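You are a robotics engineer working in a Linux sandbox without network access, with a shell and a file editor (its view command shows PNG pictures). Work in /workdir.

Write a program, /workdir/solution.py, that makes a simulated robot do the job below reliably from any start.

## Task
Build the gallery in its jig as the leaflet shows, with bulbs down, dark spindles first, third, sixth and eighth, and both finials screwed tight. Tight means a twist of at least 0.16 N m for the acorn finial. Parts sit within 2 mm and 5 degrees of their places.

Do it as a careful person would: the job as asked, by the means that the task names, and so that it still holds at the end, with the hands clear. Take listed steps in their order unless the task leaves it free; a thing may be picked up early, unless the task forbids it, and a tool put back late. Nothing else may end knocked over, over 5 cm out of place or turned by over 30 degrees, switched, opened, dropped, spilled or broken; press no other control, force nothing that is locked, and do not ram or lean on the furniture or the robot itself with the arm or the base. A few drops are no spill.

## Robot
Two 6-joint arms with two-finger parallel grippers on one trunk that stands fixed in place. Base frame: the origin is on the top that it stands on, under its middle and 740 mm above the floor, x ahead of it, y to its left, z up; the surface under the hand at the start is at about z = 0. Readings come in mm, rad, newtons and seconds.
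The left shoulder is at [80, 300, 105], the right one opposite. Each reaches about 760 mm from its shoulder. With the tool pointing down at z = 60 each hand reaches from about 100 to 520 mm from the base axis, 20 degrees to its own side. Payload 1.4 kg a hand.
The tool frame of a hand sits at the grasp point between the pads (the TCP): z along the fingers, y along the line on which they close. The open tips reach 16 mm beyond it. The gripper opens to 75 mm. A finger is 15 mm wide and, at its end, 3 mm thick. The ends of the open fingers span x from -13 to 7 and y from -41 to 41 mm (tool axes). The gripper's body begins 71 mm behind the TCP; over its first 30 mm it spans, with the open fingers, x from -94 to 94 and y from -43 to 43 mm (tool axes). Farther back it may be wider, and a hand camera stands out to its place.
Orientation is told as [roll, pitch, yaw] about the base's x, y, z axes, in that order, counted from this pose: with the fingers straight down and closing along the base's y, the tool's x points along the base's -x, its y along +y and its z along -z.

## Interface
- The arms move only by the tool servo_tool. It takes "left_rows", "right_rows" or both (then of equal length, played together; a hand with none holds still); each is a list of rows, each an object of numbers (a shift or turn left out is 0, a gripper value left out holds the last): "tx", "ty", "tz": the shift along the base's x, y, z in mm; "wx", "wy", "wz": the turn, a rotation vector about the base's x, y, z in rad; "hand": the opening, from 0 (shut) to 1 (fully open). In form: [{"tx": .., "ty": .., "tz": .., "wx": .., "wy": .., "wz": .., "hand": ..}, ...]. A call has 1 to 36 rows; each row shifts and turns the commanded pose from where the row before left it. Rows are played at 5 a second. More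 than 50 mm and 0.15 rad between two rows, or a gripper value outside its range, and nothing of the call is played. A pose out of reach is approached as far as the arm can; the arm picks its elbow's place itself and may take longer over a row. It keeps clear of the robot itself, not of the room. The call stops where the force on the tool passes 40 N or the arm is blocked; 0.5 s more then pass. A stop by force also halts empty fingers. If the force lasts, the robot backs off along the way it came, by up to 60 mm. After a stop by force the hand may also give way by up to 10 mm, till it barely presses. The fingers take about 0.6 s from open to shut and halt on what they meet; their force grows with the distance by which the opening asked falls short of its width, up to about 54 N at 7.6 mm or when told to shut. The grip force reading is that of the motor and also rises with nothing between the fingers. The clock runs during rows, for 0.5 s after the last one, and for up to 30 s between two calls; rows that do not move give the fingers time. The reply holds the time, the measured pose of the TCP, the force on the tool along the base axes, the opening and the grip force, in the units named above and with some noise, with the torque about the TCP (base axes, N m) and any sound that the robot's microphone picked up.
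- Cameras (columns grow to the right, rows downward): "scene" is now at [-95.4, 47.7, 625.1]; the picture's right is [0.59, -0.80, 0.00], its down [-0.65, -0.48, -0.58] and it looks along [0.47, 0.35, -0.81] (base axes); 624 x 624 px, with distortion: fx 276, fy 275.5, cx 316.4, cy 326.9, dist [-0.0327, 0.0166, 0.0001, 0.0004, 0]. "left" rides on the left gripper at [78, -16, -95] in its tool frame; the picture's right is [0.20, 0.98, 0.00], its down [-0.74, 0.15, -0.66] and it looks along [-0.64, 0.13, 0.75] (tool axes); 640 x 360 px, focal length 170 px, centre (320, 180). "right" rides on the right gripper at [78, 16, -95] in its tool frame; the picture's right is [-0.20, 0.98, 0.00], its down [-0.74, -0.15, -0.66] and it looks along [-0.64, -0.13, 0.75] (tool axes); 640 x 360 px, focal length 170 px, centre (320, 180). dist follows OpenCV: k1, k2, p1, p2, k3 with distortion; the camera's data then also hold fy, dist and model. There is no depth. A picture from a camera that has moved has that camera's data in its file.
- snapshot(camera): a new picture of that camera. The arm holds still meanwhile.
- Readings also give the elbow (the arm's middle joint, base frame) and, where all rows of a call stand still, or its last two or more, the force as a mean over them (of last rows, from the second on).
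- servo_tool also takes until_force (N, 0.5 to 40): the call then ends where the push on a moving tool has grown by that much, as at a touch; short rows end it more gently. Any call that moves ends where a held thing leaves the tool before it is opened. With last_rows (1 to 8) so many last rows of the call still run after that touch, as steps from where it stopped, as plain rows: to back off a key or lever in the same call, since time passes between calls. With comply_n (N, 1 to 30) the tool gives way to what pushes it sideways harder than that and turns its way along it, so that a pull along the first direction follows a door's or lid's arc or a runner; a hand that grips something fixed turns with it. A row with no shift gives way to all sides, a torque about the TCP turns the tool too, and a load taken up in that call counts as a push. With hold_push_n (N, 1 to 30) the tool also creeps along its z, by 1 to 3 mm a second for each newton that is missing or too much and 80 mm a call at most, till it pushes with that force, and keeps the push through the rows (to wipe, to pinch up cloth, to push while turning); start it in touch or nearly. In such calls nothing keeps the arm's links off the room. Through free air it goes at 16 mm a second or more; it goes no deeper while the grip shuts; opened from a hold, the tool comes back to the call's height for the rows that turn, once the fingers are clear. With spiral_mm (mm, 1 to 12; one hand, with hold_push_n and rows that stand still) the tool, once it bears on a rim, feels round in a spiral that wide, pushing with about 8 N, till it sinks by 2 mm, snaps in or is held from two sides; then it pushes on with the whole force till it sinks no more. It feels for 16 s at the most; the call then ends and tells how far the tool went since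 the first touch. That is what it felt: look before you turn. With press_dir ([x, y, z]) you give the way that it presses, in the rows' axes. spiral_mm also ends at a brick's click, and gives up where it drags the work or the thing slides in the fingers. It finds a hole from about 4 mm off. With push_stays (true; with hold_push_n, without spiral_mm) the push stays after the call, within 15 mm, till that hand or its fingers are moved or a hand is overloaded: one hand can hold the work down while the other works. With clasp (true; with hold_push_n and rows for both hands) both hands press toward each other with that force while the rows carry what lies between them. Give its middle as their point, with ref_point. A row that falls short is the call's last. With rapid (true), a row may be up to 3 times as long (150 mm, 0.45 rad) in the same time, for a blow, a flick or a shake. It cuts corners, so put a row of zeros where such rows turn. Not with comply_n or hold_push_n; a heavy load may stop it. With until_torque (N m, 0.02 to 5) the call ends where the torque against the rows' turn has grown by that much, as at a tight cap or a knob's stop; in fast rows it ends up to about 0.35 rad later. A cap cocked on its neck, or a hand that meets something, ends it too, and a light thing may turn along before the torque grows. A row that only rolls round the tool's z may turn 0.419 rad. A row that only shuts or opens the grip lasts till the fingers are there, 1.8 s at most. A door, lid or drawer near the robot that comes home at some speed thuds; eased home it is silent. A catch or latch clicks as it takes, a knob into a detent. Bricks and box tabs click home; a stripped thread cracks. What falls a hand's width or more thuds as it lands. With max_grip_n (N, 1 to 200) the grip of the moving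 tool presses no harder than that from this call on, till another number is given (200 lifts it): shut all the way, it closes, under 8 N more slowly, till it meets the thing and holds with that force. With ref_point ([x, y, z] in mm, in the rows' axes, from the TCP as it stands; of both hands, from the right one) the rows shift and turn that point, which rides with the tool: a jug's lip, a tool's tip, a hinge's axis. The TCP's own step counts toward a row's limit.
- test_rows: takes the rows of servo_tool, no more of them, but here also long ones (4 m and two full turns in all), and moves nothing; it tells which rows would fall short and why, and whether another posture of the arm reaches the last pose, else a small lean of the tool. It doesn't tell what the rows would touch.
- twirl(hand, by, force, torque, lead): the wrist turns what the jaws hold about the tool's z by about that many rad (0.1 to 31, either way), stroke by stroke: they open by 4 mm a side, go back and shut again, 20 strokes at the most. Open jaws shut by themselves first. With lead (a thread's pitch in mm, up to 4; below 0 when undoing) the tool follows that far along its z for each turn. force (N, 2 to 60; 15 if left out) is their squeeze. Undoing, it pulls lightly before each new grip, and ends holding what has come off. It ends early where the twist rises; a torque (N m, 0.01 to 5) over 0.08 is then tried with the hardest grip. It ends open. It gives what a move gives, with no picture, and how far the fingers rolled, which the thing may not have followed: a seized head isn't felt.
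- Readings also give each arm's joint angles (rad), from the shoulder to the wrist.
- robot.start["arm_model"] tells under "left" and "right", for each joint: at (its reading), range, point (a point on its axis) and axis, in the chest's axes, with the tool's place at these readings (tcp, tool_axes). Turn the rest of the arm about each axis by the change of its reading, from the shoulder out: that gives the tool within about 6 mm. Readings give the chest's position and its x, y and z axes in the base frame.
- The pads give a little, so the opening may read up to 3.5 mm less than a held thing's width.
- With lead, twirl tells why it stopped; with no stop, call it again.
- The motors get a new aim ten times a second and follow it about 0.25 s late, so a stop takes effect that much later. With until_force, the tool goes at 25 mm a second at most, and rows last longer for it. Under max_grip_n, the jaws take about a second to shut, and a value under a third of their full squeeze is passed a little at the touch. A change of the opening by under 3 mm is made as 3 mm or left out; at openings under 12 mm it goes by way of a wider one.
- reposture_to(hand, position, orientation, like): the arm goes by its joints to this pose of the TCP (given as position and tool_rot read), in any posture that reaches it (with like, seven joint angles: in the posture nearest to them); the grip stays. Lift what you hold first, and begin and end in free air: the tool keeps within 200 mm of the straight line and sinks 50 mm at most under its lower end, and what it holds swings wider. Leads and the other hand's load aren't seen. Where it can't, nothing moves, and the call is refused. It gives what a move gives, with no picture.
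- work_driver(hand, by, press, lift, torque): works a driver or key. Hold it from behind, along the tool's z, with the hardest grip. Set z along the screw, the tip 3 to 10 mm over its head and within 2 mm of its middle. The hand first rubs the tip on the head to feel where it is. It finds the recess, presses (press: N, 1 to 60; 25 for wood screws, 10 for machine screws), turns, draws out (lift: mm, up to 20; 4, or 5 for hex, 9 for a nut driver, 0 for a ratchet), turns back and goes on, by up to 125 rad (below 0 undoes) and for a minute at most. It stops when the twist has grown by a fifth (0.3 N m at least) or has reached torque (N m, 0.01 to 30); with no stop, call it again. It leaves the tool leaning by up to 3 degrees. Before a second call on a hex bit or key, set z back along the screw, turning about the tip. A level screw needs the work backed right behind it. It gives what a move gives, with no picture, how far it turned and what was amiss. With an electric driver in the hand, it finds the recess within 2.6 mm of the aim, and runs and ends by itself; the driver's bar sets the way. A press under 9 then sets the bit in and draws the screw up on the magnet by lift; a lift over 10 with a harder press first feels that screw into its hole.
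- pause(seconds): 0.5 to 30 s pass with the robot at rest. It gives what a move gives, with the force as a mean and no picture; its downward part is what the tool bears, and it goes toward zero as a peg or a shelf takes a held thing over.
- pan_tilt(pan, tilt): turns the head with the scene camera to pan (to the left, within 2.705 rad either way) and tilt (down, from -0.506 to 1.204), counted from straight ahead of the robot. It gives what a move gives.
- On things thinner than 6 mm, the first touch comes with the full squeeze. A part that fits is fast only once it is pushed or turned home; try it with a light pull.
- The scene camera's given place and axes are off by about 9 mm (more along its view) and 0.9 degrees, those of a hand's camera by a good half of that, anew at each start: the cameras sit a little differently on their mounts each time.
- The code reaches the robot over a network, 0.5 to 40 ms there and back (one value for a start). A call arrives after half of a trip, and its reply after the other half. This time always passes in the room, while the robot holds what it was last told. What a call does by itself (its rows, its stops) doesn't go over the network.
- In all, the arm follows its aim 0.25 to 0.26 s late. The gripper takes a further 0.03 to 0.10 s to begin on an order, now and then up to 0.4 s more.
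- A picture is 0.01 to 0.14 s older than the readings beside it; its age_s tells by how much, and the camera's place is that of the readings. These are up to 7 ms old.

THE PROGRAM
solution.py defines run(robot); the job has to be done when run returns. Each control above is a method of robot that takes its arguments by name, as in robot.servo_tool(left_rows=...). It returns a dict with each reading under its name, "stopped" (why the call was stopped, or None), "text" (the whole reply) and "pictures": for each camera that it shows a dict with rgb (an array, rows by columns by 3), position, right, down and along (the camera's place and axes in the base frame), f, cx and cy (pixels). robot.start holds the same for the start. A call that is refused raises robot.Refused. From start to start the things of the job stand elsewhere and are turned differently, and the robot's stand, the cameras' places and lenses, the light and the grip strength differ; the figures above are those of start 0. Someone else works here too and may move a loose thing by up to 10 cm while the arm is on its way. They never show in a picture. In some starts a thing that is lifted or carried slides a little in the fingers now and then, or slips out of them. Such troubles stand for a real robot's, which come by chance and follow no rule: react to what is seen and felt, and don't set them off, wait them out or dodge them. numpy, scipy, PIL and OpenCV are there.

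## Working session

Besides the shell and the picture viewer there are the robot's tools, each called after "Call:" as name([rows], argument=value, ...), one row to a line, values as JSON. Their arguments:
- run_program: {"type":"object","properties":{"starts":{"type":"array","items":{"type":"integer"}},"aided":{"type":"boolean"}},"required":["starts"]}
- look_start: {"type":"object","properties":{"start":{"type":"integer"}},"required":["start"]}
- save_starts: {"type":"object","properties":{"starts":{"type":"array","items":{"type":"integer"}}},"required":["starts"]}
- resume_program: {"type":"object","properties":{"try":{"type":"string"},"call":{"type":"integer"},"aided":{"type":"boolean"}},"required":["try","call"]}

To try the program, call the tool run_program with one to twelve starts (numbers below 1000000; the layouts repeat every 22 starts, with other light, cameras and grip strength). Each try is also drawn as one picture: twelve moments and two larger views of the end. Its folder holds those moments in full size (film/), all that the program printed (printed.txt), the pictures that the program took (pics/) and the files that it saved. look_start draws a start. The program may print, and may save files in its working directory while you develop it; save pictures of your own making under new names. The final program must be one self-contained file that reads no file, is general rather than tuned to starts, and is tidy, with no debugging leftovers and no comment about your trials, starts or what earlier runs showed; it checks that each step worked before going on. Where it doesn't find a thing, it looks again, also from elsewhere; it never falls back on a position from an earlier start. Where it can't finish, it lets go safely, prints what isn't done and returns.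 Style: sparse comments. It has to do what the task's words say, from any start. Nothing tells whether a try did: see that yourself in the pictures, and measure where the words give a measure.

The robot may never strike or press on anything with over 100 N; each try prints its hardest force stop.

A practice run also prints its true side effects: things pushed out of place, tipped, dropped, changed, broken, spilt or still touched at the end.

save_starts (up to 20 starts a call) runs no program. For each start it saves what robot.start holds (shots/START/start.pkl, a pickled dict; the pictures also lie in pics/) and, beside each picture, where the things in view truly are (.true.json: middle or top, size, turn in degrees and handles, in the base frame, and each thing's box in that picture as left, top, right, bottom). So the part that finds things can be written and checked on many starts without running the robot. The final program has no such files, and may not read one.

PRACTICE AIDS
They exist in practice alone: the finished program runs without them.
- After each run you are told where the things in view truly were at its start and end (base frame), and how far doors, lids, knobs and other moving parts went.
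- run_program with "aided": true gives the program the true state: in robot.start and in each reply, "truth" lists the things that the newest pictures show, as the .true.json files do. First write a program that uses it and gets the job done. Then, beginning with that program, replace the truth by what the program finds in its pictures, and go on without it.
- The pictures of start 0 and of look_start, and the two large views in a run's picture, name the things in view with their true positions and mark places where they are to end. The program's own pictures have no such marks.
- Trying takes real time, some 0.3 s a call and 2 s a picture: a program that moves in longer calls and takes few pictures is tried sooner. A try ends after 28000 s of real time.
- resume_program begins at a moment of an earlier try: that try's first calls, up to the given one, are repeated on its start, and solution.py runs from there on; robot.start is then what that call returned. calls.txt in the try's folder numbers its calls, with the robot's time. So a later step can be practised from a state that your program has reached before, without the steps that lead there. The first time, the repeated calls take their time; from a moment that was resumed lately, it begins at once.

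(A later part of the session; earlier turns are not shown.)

Call:
run_program(starts=[59])

```text
start 59: the program ran to its end; ended at 55 s after 45 calls; force stops 0; side effects: none; picture: runs/035_start59/film.png
truly, at the start (base frame, mm): gallery jig middle [235.0, 330.0, 18.0], turned -90.0 degrees; gallery foot rail middle [235.0, 550.0, 62.0], turned 0.0 degrees; gallery top rail middle [235.0, 625.0, 17.0], turned 0.0 degrees; end post middle [108.0, 757.0, 39.0], turned -57.0 degrees; end post middle [255.0, 779.0, 39.0], turned 115.0 degrees; dark spindle middle [135.0, 90.0, 51.0], turned -90.0 degrees; dark spindle middle [190.0, 90.0, 51.0], turned -90.0 degrees; dark spindle middle [245.0, 90.0, 51.0], turned -90.0 degrees; dark spindle middle [300.0, 90.0, 51.0], turned -90.0 degrees; pale spindle middle [135.0, 15.0, 51.0], turned -90.0 degrees; pale spindle middle [190.0, 15.0, 51.0], turned -90.0 degrees; pale spindle middle [245.0, 15.0, 51.0], turned -90.0 degrees; pale spindle middle [300.0, 15.0, 51.0], turned -90.0 degrees; acorn finial middle [321.0, 753.0, 25.0], turned 107.0 degrees; acorn finial middle [351.0, 672.0, 25.0], turned -36.0 degrees; gallery leaflet middle [522.0, 406.0, 133.0], turned -93.0 degrees
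truly, at the end (base frame, mm): gallery jig middle [235.0, 330.0, 18.0], turned -90.0 degrees; gallery foot rail middle [235.0, 550.0, 62.0], turned 0.0 degrees; gallery top rail middle [235.0, 625.0, 17.0], turned 0.0 degrees; dark spindle middle [135.0, 90.0, 51.0], turned -90.0 degrees; dark spindle middle [190.0, 90.0, 51.0], turned -90.0 degrees; dark spindle middle [245.0, 90.0, 51.0], turned -90.0 degrees; dark spindle middle [300.0, 90.0, 51.0], turned -90.0 degrees; pale spindle middle [135.0, 15.0, 51.0], turned -90.0 degrees; pale spindle middle [190.0, 15.0, 51.0], turned -90.0 degrees; pale spindle middle [245.0, 15.0, 51.0], turned -90.0 degrees; pale spindle middle [300.0, 15.0, 51.0], turned -90.0 degrees; acorn finial middle [351.0, 672.0, 25.0], turned -36.0 degrees; right gallery parts board middle [235.0, 15.0, 11.0], turned -90.0 degrees; gallery leaflet middle [522.0, 406.0, 133.0], turned -93.0 degrees
 xyz [ -1.2   0.5   0.0] F [  1.2  -0.6   1.7]
pause t22.9 lag q [  5.1   3.4  -1.3  -4.0   7.9   7.1] xyz [ -1.2   0.6  -0.1] F [  1.3  -0.7   1.8]
pause t24.0 lag q [  5.1   3.4  -1.3  -4.0   7.9   7.1] xyz [ -1.2   0.6  -0.1] F [  1.2  -0.3   1.4]
y+.7 t24.7 lag q [  3.2   3.6  -1.5  -5.0   5.6   4.5] xyz [ -1.5   0.6  -0.2] F [  1.0   0.1   2.4]
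y+.7 t25.5 lag q [  3.3   6.6  -3.9  -3.7   4.6   2.9] xyz [ -1.7   0.8  -0.3] F [  0.1  -1.6   1.5]
y+.7 t26.2 lag q [ -0.5   5.5  -3.4  -3.1   2.8  -0.5] xyz [ -1.7   0.1  -0.3] F [  0.8  -0.8   1.1]
y+.7 t26.9 lag q [ -0.8   5.4  -2.7  -1.7   0.7  -2.5] xyz [ -1.2   0.1   0.0] F [ -0.3  -1.6   2.1]
y+.7 t27.7 lag q [  1.6   4.9  -2.1  -1.9  -1.2  -2.2] xyz [ -0.8   0.8   0.1] F [  0.3  -1.3   1.0]
y-.7 t28.4 lag q [  3.7   5.4  -1.5  -2.9   2.3   4.1] xyz [ -0.9   1.0   0.3] F [  0.4   0.6  -2.0]
y-.7 t29.2 lag q [  7.0   6.3  -1.9  -3.4   3.8   7.0] xyz [ -0.9   1.6   0.3] F [ -0.2   1.4  -1.6]
y-.7 t29.9 lag q [  2.7   6.2  -1.9  -3.3   3.7   6.8] xyz [ -1.2   0.8   0.3] F [ -0.3   1.5   0.6]
y-.7 t30.6 lag q [  4.4   7.0  -2.3  -3.7   5.0   9.1] xyz [ -1.3   1.1   0.3] F [  0.1   1.1   0.0]
y-.7 t31.4 lag q [  5.3   4.9  -3.2  -3.5   7.9  10.7] xyz [ -1.4   0.9  -0.4] F [ -0.5   1.2  -1.1]
up 8 t32.7 lag q [  7.2   5.1  -6.5   9.5   7.8  10.7] xyz [  1.0   0.3  -0.4] F [ -1.1   1.6  -2.6]
down 8 t34.1 lag q [  2.4   1.2  -1.3  -2.9   6.6   6.4] xyz [ -1.0   0.1  -0.4] F [  2.9  -0.5   2.2]
up 8 t35.4 lag q [  5.5   1.1  -1.6   6.6   7.0   7.5] xyz [  1.2  -0.2   0.2] F [ -1.1   0.1  -3.3]
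down 8 t36.8 lag q [  6.1   1.5   1.1  -5.4   9.4   9.7] xyz [ -1.0   0.6   0.2] F [  0.5  -0.4   1.3]
up 8 t38.1 lag q [  3.5   0.9   0.5   4.7   8.0   7.5] xyz [  0.9  -0.7   0.7] F [ -1.5   1.0  -2.6]
down 8 t39.4 lag q [  2.4  -0.9   3.6  -3.5   6.6   4.7] xyz [ -0.3  -0.3   0.7] F [  1.1  -0.3   1.7]
up 8 t40.8 lag q [ -1.0   5.9  -3.8   3.9   5.8   3.5] xyz [ -0.5  -0.9   0.2] F [ -1.2  -0.5  -1.8]
slow down 8 t44.7 lag q [  5.6   2.2   0.3  -5.4   4.8   3.1] xyz [ -1.0   1.0   0.1] F [  0.3  -1.1   1.8]
up 8 t46.1 lag q [  2.4   2.8  -7.9  13.2   5.5   3.0] xyz [  1.3  -0.9  -1.0] F [ -1.7   0.6  -2.5]
slow down 8 t50.0 lag q [ -2.1   1.2  -0.8  -3.3   3.5   0.7] xyz [ -1.3  -0.5  -0.3] F [  0.1  -0.2   1.5]
up 8 t51.4 lag q [  1.3   1.7  -4.1  10.5   4.9   2.0] xyz [  1.3  -1.1  -0.2] F [ -2.0   0.1  -1.6]
slow down 8 t55.3 lag q [ -1.4  -4.4   2.7   0.7   2.8   1.3] xyz [  0.5  -1.0   0.1] F [  0.9   0.5   1.2]
```

```bash
cd /workdir; head -24 runs/035_start59/printed.txt | cut -c1-140; sed -n 1,45p runs/035_start59/q.txt | awk '{printf "%d sent %.4f %.4f %.4f %.4f %.4f %.4f  joints", $1,$3,$4,$5,$6,$7,$8; for(i=27;i<=NF;i++) printf " %.3f",$i; print ""}' | tail -22
```

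```text
arrive t3.3 lag q [ 13.2   8.5  -0.7  -8.7  10.8  14.1] xyz [ -1.8   2.5   0.7] F [  0.5  -1.6   1.8]
pause t4.3 lag q [ 13.5   9.1  -1.4  -8.6  10.9  14.4] xyz [ -1.9   2.6   0.6] F [  0.8  -0.9   2.2]
pause t5.4 lag q [ 14.0   9.3  -1.4  -8.7  11.2  14.9] xyz [ -1.9   2.7   0.6] F [  1.0  -1.0   1.5]
pause t6.4 lag q [ 14.0   7.3   0.1 -10.3  11.2  14.9] xyz [ -1.9   2.7   0.6] F [  0.8  -0.7   1.7]
pause t7.4 lag q [ 14.0   7.4  -0.4  -9.9  11.2  14.9] xyz [ -1.9   2.7   0.5] F [  0.8  -0.7   1.6]
pause t8.5 lag q [ 14.0   7.4  -0.4  -9.9  11.2  14.9] xyz [ -1.9   2.7   0.5] F [  0.8  -0.7   1.3]
pause3 t12.0 lag q [ 13.8   7.9  -1.0  -9.8  11.1  14.7] xyz [ -2.0   2.7   0.4] F [  0.7  -0.6   1.0]
zero row t12.7 lag q [ 13.8   7.9  -1.0  -9.8  11.1  14.7] xyz [ -2.0   2.7   0.4] F [  0.7  -0.7   0.9]
zero row t13.5 lag q [ 13.8   7.9  -1.0  -9.8  11.1  14.7] xyz [ -2.0   2.7   0.4] F [  0.7  -0.7   0.9]
zero row t14.2 lag q [ 13.8   7.9  -1.0  -9.8  11.1  14.7] xyz [ -2.0   2.7   0.4] F [  0.9  -0.8   0.8]
zero row t15.0 lag q [ 13.8   7.9  -1.0  -9.8  11.1  14.7] xyz [ -2.0   2.7   0.4] F [  0.5  -0.1   0.7]
down 1 t15.7 lag q [  6.5   7.7  -1.5  -7.0   8.5  10.0] xyz [ -2.0   1.3   0.4] F [  0.6   0.7   1.5]
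down 1 t16.4 lag q [  8.7   7.3  -0.5  -7.6   9.6  11.9] xyz [ -1.8   1.6   0.6] F [  0.5   0.4   1.5]
down 1 t17.2 lag q [  9.6   4.8   0.9  -7.6  10.1  11.0] xyz [ -1.4   1.5   0.6] F [  0.7   0.0   2.3]
down 1 t17.9 lag q [  8.0   2.5   2.0  -5.4   9.3  11.4] xyz [ -0.7   1.0   0.7] F [ -0.9   0.4   1.3]
down 1 t18.7 lag q [  4.1   3.3   1.5  -7.6   8.4   9.7] xyz [ -1.6   0.6   0.5] F [  1.3   0.2   1.6]
down 1 t19.4 lag q [  4.9   1.5   4.6 -10.0   8.8   8.6] xyz [ -1.5   0.6   1.0] F [  2.3  -0.1   2.0]
down 1 t20.1 lag q [  5.1   3.8   0.1  -5.8   8.9   8.8] xyz [ -1.4   0.6   0.3] F [  1.2   0.6   2.9]
down 1 t20.9 lag q [  4.6   3.2  -0.8  -4.2   7.7   6.6] xyz [ -1.2   0.5   0.0] F [  1.3  -1.0   2.3]
pause t21.9 lag q [  4.6   3.2  -0.8  -4.2   7.7   6.6] xyz [ -1.2   0.5   0.0] F [  1.2  -0.6   1.7]
pause t22.9 lag q [  5.1   3.4  -1.3  -4.0   7.9   7.1] xyz [ -1.2   0.6  -0.1] F [  1.3  -0.7   1.8]
pause t24.0 lag q [  5.1   3.4  -1.3  -4.0   7.9   7.1] xyz [ -1.2   0.6  -0.1] F [  1.2  -0.3   1.4]
y+.7 t24.7 lag q [  3.2   3.6  -1.5  -5.0   5.6   4.5] xyz [ -1.5   0.6  -0.2] F [  1.0   0.1   2.4]
y+.7 t25.5 lag q [  3.3   6.6  -3.9  -3.7   4.6   2.9] xyz [ -1.7   0.8  -0.3] F [  0.1  -1.6   1.5]
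24 sent 0.4220 -0.5345 2.1183 1.0578 1.5813 0.0192  joints 0.419 -0.539 0.000 2.121 1.061 1.576 0.014
25 sent 0.4181 -0.5356 2.1188 1.0584 1.5795 0.0159  joints 0.415 -0.543 0.000 2.122 1.061 1.576 0.014
26 sent 0.4143 -0.5367 2.1193 1.0590 1.5777 0.0125  joints 0.415 -0.543 0.000 2.122 1.061 1.576 0.014
27 sent 0.4104 -0.5378 2.1198 1.0596 1.5758 0.0091  joints 0.410 -0.543 0.000 2.122 1.061 1.574 0.010
28 sent 0.4065 -0.5389 2.1203 1.0601 1.5739 0.0057  joints 0.403 -0.543 0.000 2.122 1.061 1.574 0.007
29 sent 0.4104 -0.5378 2.1198 1.0596 1.5758 0.0091  joints 0.408 -0.543 0.000 2.121 1.063 1.574 0.007
30 sent 0.4143 -0.5367 2.1193 1.0590 1.5777 0.0125  joints 0.408 -0.543 0.000 2.121 1.061 1.574 0.007
31 sent 0.4181 -0.5356 2.1188 1.0584 1.5795 0.0159  joints 0.414 -0.543 0.000 2.121 1.061 1.576 0.009
32 sent 0.4220 -0.5345 2.1183 1.0578 1.5813 0.0192  joints 0.415 -0.543 0.000 2.121 1.061 1.574 0.009
33 sent 0.4258 -0.5334 2.1178 1.0573 1.5832 0.0226  joints 0.421 -0.538 0.000 2.121 1.061 1.576 0.012
34 sent 0.4258 -0.5258 2.0817 1.0858 1.5832 0.0226  joints 0.419 -0.531 0.000 2.087 1.077 1.576 0.012
35 sent 0.4258 -0.5334 2.1178 1.0573 1.5832 0.0226  joints 0.422 -0.534 0.000 2.121 1.059 1.576 0.016
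36 sent 0.4258 -0.5258 2.0817 1.0858 1.5832 0.0226  joints 0.419 -0.527 0.000 2.084 1.079 1.576 0.014
37 sent 0.4258 -0.5334 2.1178 1.0573 1.5832 0.0226  joints 0.421 -0.534 0.000 2.117 1.061 1.576 0.016
38 sent 0.4258 -0.5258 2.0817 1.0858 1.5832 0.0226  joints 0.422 -0.527 0.000 2.082 1.080 1.576 0.016
39 sent 0.4258 -0.5334 2.1178 1.0573 1.5832 0.0226  joints 0.424 -0.532 0.000 2.114 1.061 1.578 0.019
40 sent 0.4258 -0.5258 2.0817 1.0858 1.5832 0.0226  joints 0.428 -0.532 0.000 2.086 1.082 1.578 0.019
41 sent 0.4258 -0.5334 2.1178 1.0573 1.5832 0.0226  joints 0.421 -0.536 0.000 2.117 1.063 1.578 0.019
42 sent 0.4258 -0.5258 2.0817 1.0858 1.5832 0.0226  joints 0.424 -0.529 0.000 2.089 1.073 1.578 0.019
43 sent 0.4258 -0.5334 2.1178 1.0573 1.5832 0.0226  joints 0.428 -0.534 0.000 2.119 1.059 1.580 0.021
44 sent 0.4258 -0.5258 2.0817 1.0858 1.5832 0.0226  joints 0.424 -0.527 0.000 2.086 1.075 1.580 0.021
45 sent 0.4258 -0.5334 2.1178 1.0573 1.5832 0.0226  joints 0.426 -0.529 0.000 2.115 1.056 1.580 0.021
```

```bash
cd /workdir; ls; wc -l src/*.py dev/*.py; cat src/a_geometry.py src/b_kinematics.py
```

```text
dev
ov001.jpg
ov002.jpg
ov003.jpg
pics
runs
shots
solution.py
src
st001.pk
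st002.pk
st003.pk
start0
   242 src/a_geometry.py
   123 src/b_kinematics.py
   194 src/c_vision.py
   243 src/d_world.py
   129 src/e_arm.py
   159 src/f_planner.py
   153 src/g_search.py
   187 src/h_scout.py
   311 src/i_hands.py
   194 src/j_builder.py
    11 src/z_run.py
    44 dev/ba0.py
    19 dev/base0.py
    18 dev/brief.py
     5 dev/build.py
    18 dev/col.py
    19 dev/cover.py
    14 dev/dbg1.py
    25 dev/det.py
    17 dev/det2.py
    31 dev/det3.py
    29 dev/det4.py
    16 dev/det5.py
    28 dev/det6.py
    24 dev/devlib.py
     2 dev/ed.py
    31 dev/err0.py
    37 dev/err1.py
    21 dev/exp1.py
    13 dev/exp10.py
    13 dev/exp11.py
    12 dev/exp12.py
    17 dev/exp2.py
    23 dev/exp3.py
    19 dev/exp4.py
    27 dev/exp5.py
    27 dev/exp6.py
    23 dev/exp7.py
    14 dev/exp8.py
    20 dev/exp9.py
   120 dev/exp_base.py
    20 dev/exp_hunt.py
    66 dev/fing0.py
    24 dev/full.py
    53 dev/geo0.py
    80 dev/kin0.py
    10 dev/leaf.py
    17 dev/maps.py
    83 dev/mock.py
    19 dev/mont.py
    23 dev/off1.py
    29 dev/replay.py
   132 dev/vis0.py
    13 dev/zoom.py
  3241 total
"""Builds the spindle gallery in its jig. Lengths are in mm, angles in rad."""
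from contextlib import suppress
from functools import lru_cache
from itertools import product

import cv2
import numpy as np

EYE = np.eye(3)
X, Y, Z = EYE


# ---------------------------------------------------------------- poses

def dot(a, b):
    return np.einsum('...i,...i', a, b)


def norm(v):
    return np.sqrt(dot(v, v))


def unit(v):
    return v / np.maximum(norm(v), 1e-9)[..., None]


def turn(w):
    return cv2.Rodrigues(np.array(w, float))[0]


def pose(p=(0, 0, 0), R=EYE):
    T = np.eye(4)
    T[:3, :3], T[:3, 3] = R, p
    return T


def spin(w):
    return pose(R=turn(w))


def flat(x, y, z, yaw=0.0):
    return pose((x, y, z), turn(Z * yaw))


def inv(T):
    return pose(-T[:3, 3] @ T[:3, :3], T[:3, :3].T)


def carry(T, points):
    return np.asarray(points, float) @ T[:3, :3].T + T[:3, 3]


def shifted(T, by):
    return pose(T[:3, 3] + by, T[:3, :3])


def nudged(T, twist):
    return pose(T[:3, 3] + twist[:3], turn(twist[3:]) @ T[:3, :3])


def about(point, w):
    R = turn(w)
    return pose(point - R @ point, R)


def gap(A, B):
    """The twist that nudges A to B."""
    return np.r_[B[:3, 3] - A[:3, 3], cv2.Rodrigues(B[:3, :3] @ A[:3, :3].T)[0].ravel()]


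def lever(r):
    """Moves a twist to a point that lies r away."""
    M = np.eye(6)
    M[:3, 3:] = [[0, r[2], -r[1]], [-r[2], 0, r[0]], [r[1], -r[0], 0]]
    return M


def both(R):
    return np.kron(np.eye(2), R)


def swing(a, b):
    """The shortest turn from direction a to direction b."""
    c = np.cross(a, b)
    return turn(unit(c) * np.arctan2(norm(c), np.dot(a, b)))


def lean(T):
    return np.arccos(np.clip(T[2, 2], -1, 1))


def heading(v):
    return np.arctan2(v[1], v[0])


# ---------------------------------------------------------------- shapes

class Shape:
    """Boxes and turned profiles, with the edges that a camera sees of them."""
    RIM, HOLE, CREASE, UNSEEN = range(4)
    WEIGHT = np.array([1, 1, 0.35, 0], np.float32)

    def __init__(self, boxes=(), blocks=(), lathes=(), holes=(), lines=(), drums=(), bulk=(), step=6.0):
        self.boxes = [np.array(b, float) for b in (*boxes, *blocks)]
        self.lathes = [(x * X + y * Y, np.array(profile, float)) for x, y, profile in lathes]
        self.step, marks, bands = step, [], []
        for box, i, a, b in product(self.boxes[:len(boxes)], range(3), (0, 1), (0, 1)):
            j, k = (i + 1) % 3, (i + 2) % 3
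            ends = box.copy()
            ends[:, j], ends[:, k] = box[a, j], box[b, k]
            marks += self.line(*ends, EYE[j] * (2 * a - 1), EYE[k] * (2 * b - 1))
        for line in lines:
            marks += self.line(*np.array(line, float))
        for x, y, z, r, up in holes:
            marks += self.ring(np.array([x, y, z]), r, (0, up), (0, up), self.HOLE)
        for centre, profile in self.lathes:
            steps = np.diff(profile, axis=0)
            normals = unit(steps[:, ::-1] * [1, -1])
            for i, n in enumerate(normals):
                bend = np.linalg.det(normals[i - 1:i + 1]) if i else 0
                if bend > 0.3:
                    kind = self.CREASE if bend > 0.85 else self.UNSEEN
                    marks += self.ring(centre + Z * profile[i, 1], profile[i, 0], normals[i - 1], n, kind)
                count = int(np.ceil(norm(steps[i]) / 3)) if n[0] > 0.2 else 0
                bands += [[*centre[:2], *(profile[i] + steps[i] * (k + 0.5) / count), *n] for k in range(count)]
        self.marks, self.bands = np.array(marks).reshape(-1, 13), np.array(bands).reshape(-1, 6)
        self.solids = np.array([[*b.mean(0), *(b[1] - b[0]) / 2, 0] for b in self.boxes + list(np.array(bulk))]
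                               + [[x, y, (lo + hi) / 2, r, r, (hi - lo) / 2, 1] for x, y, r, lo, hi in drums])
        rounds = [(x, y, z, r) for x, y, r, lo, hi in drums for z in np.linspace(lo, hi, int((hi - lo) / 10) + 2)]
        self.cloud = np.array([m[:3] for m in marks] + [
            (x + r * np.cos(a), y + r * np.sin(a), z) for x, y, z, r in rounds for a in np.arange(6) * np.pi / 3])
        self.count = int(np.where(self.marks[:, 12] == self.UNSEEN, 0.4, 1).sum()) + 2 * len(bands)
        self.middle = (self.cloud.min(0) + self.cloud.max(0)) / 2
        self.radius = norm(self.cloud - self.middle).max()

    def line(self, p, q, a, b):
        length = norm(q - p)
        count = int(max(1, min(length, 9 * np.sqrt(length)) / self.step))
        return [[*(p + (q - p) * (k + 0.5) / count), *unit(q - p), *a, *b, self.CREASE] for k in range(count)]

    def ring(self, centre, r, a, b, kind):
        count = int(np.clip(r * 2.2, 10, 24))
        sense = a[1] if kind == self.HOLE else 1
        spokes = [turn(Z * (k + 0.5) * 2 * np.pi / count)[:, 0] for k in range(count)]
        return [[*(centre + r * e), *np.cross(Z, e) * sense, *(a[0] * e + a[1] * Z), *(b[0] * e + b[1] * Z), kind]
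                for e in spokes]

    def edges(self, eye, every=1):
        """For one eye or many: edge points, the normals of their sight planes, and their kinds."""
        eye, marks = eye[..., None, :], self.marks[::every].astype(eye.dtype)
        points, tangent, a, b = np.split(marks[:, :12], 4, axis=1)
        sight, rim = unit(eye - points), marks[:, 12] != self.HOLE
        fa, fb, normal = dot(sight, a), dot(sight, b), unit(np.cross(tangent, sight))
        normal[rim & (dot(normal, a + b) < 0)] *= -1
        kind = np.where(np.minimum(fa, fb) > 0, marks[:, 12].astype(int), self.RIM)
        kind[np.maximum(fa, fb) < np.where(rim, 0.08, 0.25)] = self.UNSEEN
        out = [(points + 0 * sight, normal, kind)]
        x, y, r, z, nr, nz = self.bands[::every].astype(eye.dtype).T
        ex, ey, ez = eye[..., 0] - x, eye[..., 1] - y, eye[..., 2] - z
        c = (nr * r - nz * ez) / (nr * np.hypot(ex, ey) + 1e-9)
        for side in (-1, 1):
            f = np.arctan2(ey, ex) + side * np.arccos(np.clip(c, -1, 1))
            u, v = np.cos(f), np.sin(f)
            out.append((np.stack([x + r * u, y + r * v, z + 0 * f], -1), np.stack([nr * u, nr * v, nz + 0 * f], -1),
                        np.where(np.abs(c) < 0.95, self.RIM, self.UNSEEN)))
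        return [np.concatenate(part, eye.ndim - 2) for part in zip(*out)]

    def hides(self, eye, points, grow=-0.25):
        far, ray = norm(points - eye) - 0.5, unit(points - eye)
        ray[np.abs(ray) < 1e-9] = 1e-9
        hidden = np.zeros(len(points), bool)
        for lo, hi in self.boxes:
            a, b = (lo - grow - eye) / ray, (hi + grow - eye) / ray
            enter, leave = np.minimum(a, b).max(1), np.maximum(a, b).min(1)
            hidden |= (enter < leave) & (enter < far) & (leave > 0)
        for centre, profile in self.lathes:
            e, level = eye - centre, ray[:, 0] ** 2 + ray[:, 1] ** 2
            mid = -(ray[:, :2] @ e[:2]) / level
            half = np.sqrt(np.maximum(((profile[:, 0].max() + grow) ** 2 - e[:2] @ e[:2]) / level + mid ** 2, 0))
            a, b = (profile[0, 1] - grow - e[2]) / ray[:, 2], (profile[-1, 1] + grow - e[2]) / ray[:, 2]
            enter = np.maximum(np.maximum(mid - half, np.minimum(a, b)), 0)
            leave = np.minimum(np.minimum(mid + half, np.maximum(a, b)), far)
            i = np.nonzero(enter < leave)[0]
            if len(i):
                depth = enter[i, None] + (leave - enter)[i, None] * np.linspace(0.02, 0.98, 14)
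                p = e + depth[..., None] * ray[i, None]
                wall = np.interp(p[..., 2], profile[1:-1, 1], profile[1:-1, 0]) + grow
                hidden[i] |= (norm(p[..., :2]) < wall).any(1)
        return hidden


JIG_TOP, BOARD_TOP, RACK_TOP = 26.0, 9.0, 21.0
FOOT_HIGH, TOP_HIGH, POST_HIGH, ROD_HIGH, TENON = 20.0, 16.0, 60.0, 106.0, 9.0
HOLES = (np.arange(8) - 3.5) * 28
RODS = (-127.0, 127.0)
RACK_HOLES = list(product((-100, -45, 10, 65), (0, 75)))


def slab(x, y, lo, hi):
    return (-x, -y, lo), (x, y, hi)


def jig_shape():
    top, inner, outer, tip, end, back = 34.5, 18.4, 31.3, 109.5, 145.5, 158.5
    blocks, lines = [], []
    for s, t in product((-1, 1), (-1, 1)):
        for a, b in (((tip, inner), (back, outer)), ((end, 0), (back, inner))):
            blocks.append(np.sort([(s * a[0], t * a[1], JIG_TOP), (s * b[0], t * b[1], top)], axis=0))
        path = np.array([(end, 0), (end, inner), (tip, inner), (tip, outer), (back, outer), (back, 0)]) * [s, t]
        for a, b, n in zip(path, path[1:], (-s * X, -t * Y, -s * X, t * Y, s * X)):
            lines += [((*a, top), (*b, top), n, Z), ((*a, JIG_TOP), (*b, JIG_TOP), n, -Z)]
    return Shape(boxes=[slab(back, 100, 0, JIG_TOP)], blocks=blocks, lines=lines)


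def leaflet_shape():
    corners = np.array([(-210, -96, 2), (210, -96, 2), (210, 42, 264), (-210, 42, 264)], float)
    face = unit(np.cross(X, corners[2] - corners[1]))
    lines = [(a, b, face, 0.1 * unit(np.cross(b - a, face)) - face) for a, b in zip(corners, np.roll(corners, -1, 0))]
    return Shape(lines=lines, bulk=[((-212, 23 * k - 98, 0), (212, 96, 44 * k + 46)) for k in range(6)], step=9)


BOARD = slab(164.7, 144.7, 0, BOARD_TOP)
ROD = [(0, 20), (2.7, 20), (2.7, 105.5), (0, 105.5)]
SPINDLE = [(0, 0), (3.9, 0), (3.9, 9), (7.3, 9.01), (7.3, 13.8), (4.4, 17.8), (8.1, 23.6), (8.1, 31.6), (6.4, 42),
           (4.7, 49), (6.2, 54.5), (6.9, 58.7), (6.9, 68.9), (3.9, 68.91), (3.9, 77.3), (0, 77.3)]
POST = [(0, 0), (11.7, 0), (11.7, 12.4), (9.3, 15), (9.7, 30), (9.3, 45), (11.7, 47.6), (11.7, 59.8), (0, 59.8)]
FINIAL = [(0, 0), (12, 0), (13.7, 1.8), (13.7, 13.6), (10.8, 15.3), (11.3, 19), (9.7, 24), (6, 28.3), (0, 31.7)]
SHAPES = {
    'jig': jig_shape(),
    'leaflet': leaflet_shape(),
    'board': Shape(boxes=[BOARD], step=9),
    'stand': Shape(boxes=[BOARD] + [((-124.6, y - 16, BOARD_TOP), (90, y + 16, RACK_TOP)) for y in (0, 75)], step=8),
    'foot rail': Shape(boxes=[slab(144.9, 17.6, 0, 19.7)], lathes=[(x, 0, ROD) for x in RODS],
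                       holes=[(x, 0, FOOT_HIGH, 4.1, 1) for x in HOLES], drums=[(x, 0, 3, 20, ROD_HIGH) for x in RODS]),
    'top rail': Shape(boxes=[slab(144.7, 14.4, 0, 15.7)], holes=[(x, 0, TOP_HIGH, 3, 1) for x in RODS]),
    'spindle': Shape(lathes=[(0, 0, SPINDLE)], drums=[(0, 0, 4.2, 0, 78), (0, 0, 7.3, 9, 69), (0, 0, 8.5, 22, 38)]),
    'post': Shape(lathes=[(0, 0, POST)], holes=[(0, 0, POST_HIGH, 3, 1), (0, 0, 0, 3, -1)], drums=[(0, 0, 12, 0, 60)]),
    'finial': Shape(lathes=[(0, 0, FINIAL)], holes=[(0, 0, 0, 3, -1)],
                    drums=[(0, 0, 14, 0, 15), (0, 0, 11.5, 15, 24), (0, 0, 7, 24, 32)]),
}


# ---------------------------------------------------------------- arm geometry

LOW = np.array([-2.583, -1.535, 0.4, -1.535, 0.035, -2.059])
HIGH = np.array([3.019, 2.059, 3.054, 1.535, 3.106, 2.059])
SHOULDER, UPPER, FORE, CRANK, WRIST = np.array([20.0, 0, 105]), 264.0, 245.0, 60.0, 74.0
TOOL = np.array([44.0, 0, 166.3])
MASSES = np.array([1.47, 0.98, 0.47, 0.4, 0.7])
DOWN = np.diag([-1.0, 1, -1])

# A finger's corners in the tool frame, y counted outward from its gripping face.
FINGER_TIP = np.array([(3.6, -0.6, 16), (6.0, 2.5, 16), (-2.2, 0, 16), (-2.2, 3, 16), (-16.8, 0.2, 0.5), (-16.8, 5, 0.5),
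                       (6.5, 7.5, -12.8), (6.5, 1, -12.8), (-28.4, 1, -12.8), (-28.4, 7.5, -12.8)])
FINGER_ROOT = np.vstack([FINGER_TIP[-4:], [(6.6, 23.5, -51), (6.5, 3.2, -51), (8, 25, -72), (8, 3, -72),
                                           (-69.7, 3.8, -60), (-69.7, 24, -60)]])
FINGER_FRONT = np.array([(6.04, 2.53, 15.87), (6.5, 7.48, -12.75), (6.65, 23.5, -51)])
FINGER_BACK = np.array([(-2.23, 0.03, 16), (-16.8, 0.22, 0.47), (-51, 2.5, -38.8)])
FINGER_INNER = np.array([(3.58, -0.58, 15.86), (6.46, 3.16, -51)])
PALM = np.array(list(product((-94, 8), (-48, 48), (-60, -125))), float)
FULL_OPEN = 75.0


def base_of(side):
    return np.array([60.0, 300 * side, 0])


def chain(q, side):
    """The tool's pose, and a point and a direction on each joint's axis."""
    R = turn(Z * -side * q[0])
    points, axes = [base_of(side)], [Z * -side]
    for link, angle in zip((SHOULDER, UPPER * Z, FORE * Z - CRANK * X), q[1:4]):
        points.append(points[-1] + R @ link)
        axes.append(R[:, 1])
        R = R @ turn(Y * angle)
    points += [points[-1] + WRIST * R[:, 2]] * 2
    axes.append(-side * R[:, 0])
    R = R @ turn(X * -side * (q[4] - np.pi / 2))
    axes.append(-side * R[:, 2])
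    R = R @ turn(Z * -side * q[5])
    return pose(points[-1] + R @ TOOL, R), np.array(points), np.array(axes)


def joints(T, side):
    """Joint angles for a tool pose; a pose too far away takes the elbow beyond its limit."""
    w = T[:3, 3] - T[:3, :3] @ TOOL - base_of(side)
    M = turn(Z * -heading(w)) @ T[:3, :3]
    pitch, yaw = np.arctan2(M[0, 2], M[2, 2]), np.arcsin(np.clip(-M[1, 2], -1, 1))
    pitch = (pitch + 1) % (2 * np.pi) - 1
    N = turn(X * -yaw) @ turn(Y * -pitch) @ M
    x = np.hypot(w[0], w[1]) - SHOULDER[0] - WRIST * np.sin(pitch)
    z = w[2] - SHOULDER[2] - WRIST * np.cos(pitch)
    fore = np.hypot(FORE, CRANK)
    c = (x * x + z * z - UPPER ** 2 - fore ** 2) / (2 * UPPER * fore)
    bend = np.arccos(np.clip(c, -1, 0.987))
    q1 = np.arctan2(x, z) - np.arctan2(fore * np.sin(bend), UPPER + fore * np.cos(bend))
    q2, beyond = bend + np.arctan2(CRANK, FORE), max(np.hypot(x, z) - 514.6, 0) / 100
    return np.array([-side * heading(w), q1, q2 - beyond, pitch - q1 - q2, np.pi / 2 - side * yaw, -side * heading(N[:, 0])])


def outward(T, side):
    """The level direction from the arm's base to its wrist."""
    return unit((T[:3, 3] - T[:3, :3] @ TOOL - base_of(side)) * [1, 1, 0])


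def overhang(q):
    """How far the wrist lies ahead of the base's axis."""
    upper, fore, wrist = np.cumsum(q[1:4])
    return SHOULDER[0] + UPPER * np.sin(upper) + FORE * np.sin(fore) - CRANK * np.cos(fore) + WRIST * np.sin(wrist)


def leeway(q):
    return min((q - LOW).min(), (HIGH - q).min(), (overhang(q) - 30) / 300)


def gravity(T, points, axes):
    """The torque of the arm's own weight on each joint, in N m."""
    centres = np.vstack([(points[1:4] + points[2:5]) / 2, points[4] + 20 * T[:3, 2], carry(T, (-40, 0, -85))])
    out = np.zeros(6)
    for j in range(1, 6):
        arm = MASSES[j - 1:] @ (centres[j - 1:] - points[j])
        out[j] = 9.81e-3 * (axes[j, 1] * arm[0] - axes[j, 0] * arm[1])
    return out


def lens_mount(side):
    axes = np.array([(0.2033 * side, 0.9791, 0), (-0.7385, 0.1532 * side, -0.6566), (-0.6428, 0.1336 * side, 0.7543)])
    u, _, v = np.linalg.svd(axes.T)
    return pose((77.88, -16.12 * side, -94.85), u @ v)


def on_finger(points, sign, width):
    return (points + Y * width / 2) * [1, sign, 1]


@lru_cache(None)
def hand_balls(side, width):
    """Balls (x, y, z, radius) in the tool frame that cover the fingers and the body."""
    finger = []
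    for z in (14.5, 11, 7, 3, -2, -7, -13, -20, -28, -37, -47, -58):
        thick = np.interp(-z, (-16, 12.8, 51), (3, 7.5, 23.5))
        back = np.interp(-z, (-16, -0.5, 60), (-5, -18, -70)) + thick / 2
        front = 7 - thick / 2
        finger += [(x, thick / 2, z, thick * 0.55) for x in np.linspace(back, front, int((front - back) / thick * 1.3) + 2)]
    finger = np.array(finger)
    fingers = np.vstack([np.c_[on_finger(finger[:, :3], sign, width), finger[:, 3]] for sign in (-1, 1)])
    body = [(x, y, z, 17) for x in np.linspace(-80, -5, 5) for y in (-32, -11, 11, 32) for z in (-76, -98)]
    body += [(78, -16 * side, -97, 23), (50, -10 * side, -108, 18), (25, -5 * side, -112, 18)]
    body += [(-44, 0, z, 38) for z in (-125, -150, -175)]
    return fingers, np.array(body, float)


def elbow_room(T, points, side):
    """How far the hand keeps from its own upper arm."""
    balls = np.vstack(hand_balls(side, round(FULL_OPEN)))
    v, along = carry(T, balls[:, :3]) - points[1], unit(points[2] - points[1])
    return (norm(v - np.outer(np.clip(v @ along, 0, UPPER), along)) - balls[:, 3]).min() - 56


def arm_balls(points, axes, side):
    links = [points[k] + (points[k + 1] - points[k]) * f for k in (2, 3) for f in (0, 0.25, 0.5, 0.75)]
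    motor = [points[4] + side * axes[4] * d for d in (35, 65)]
    return np.array(links + motor), np.array([45] * 8 + [36] * 2)
```

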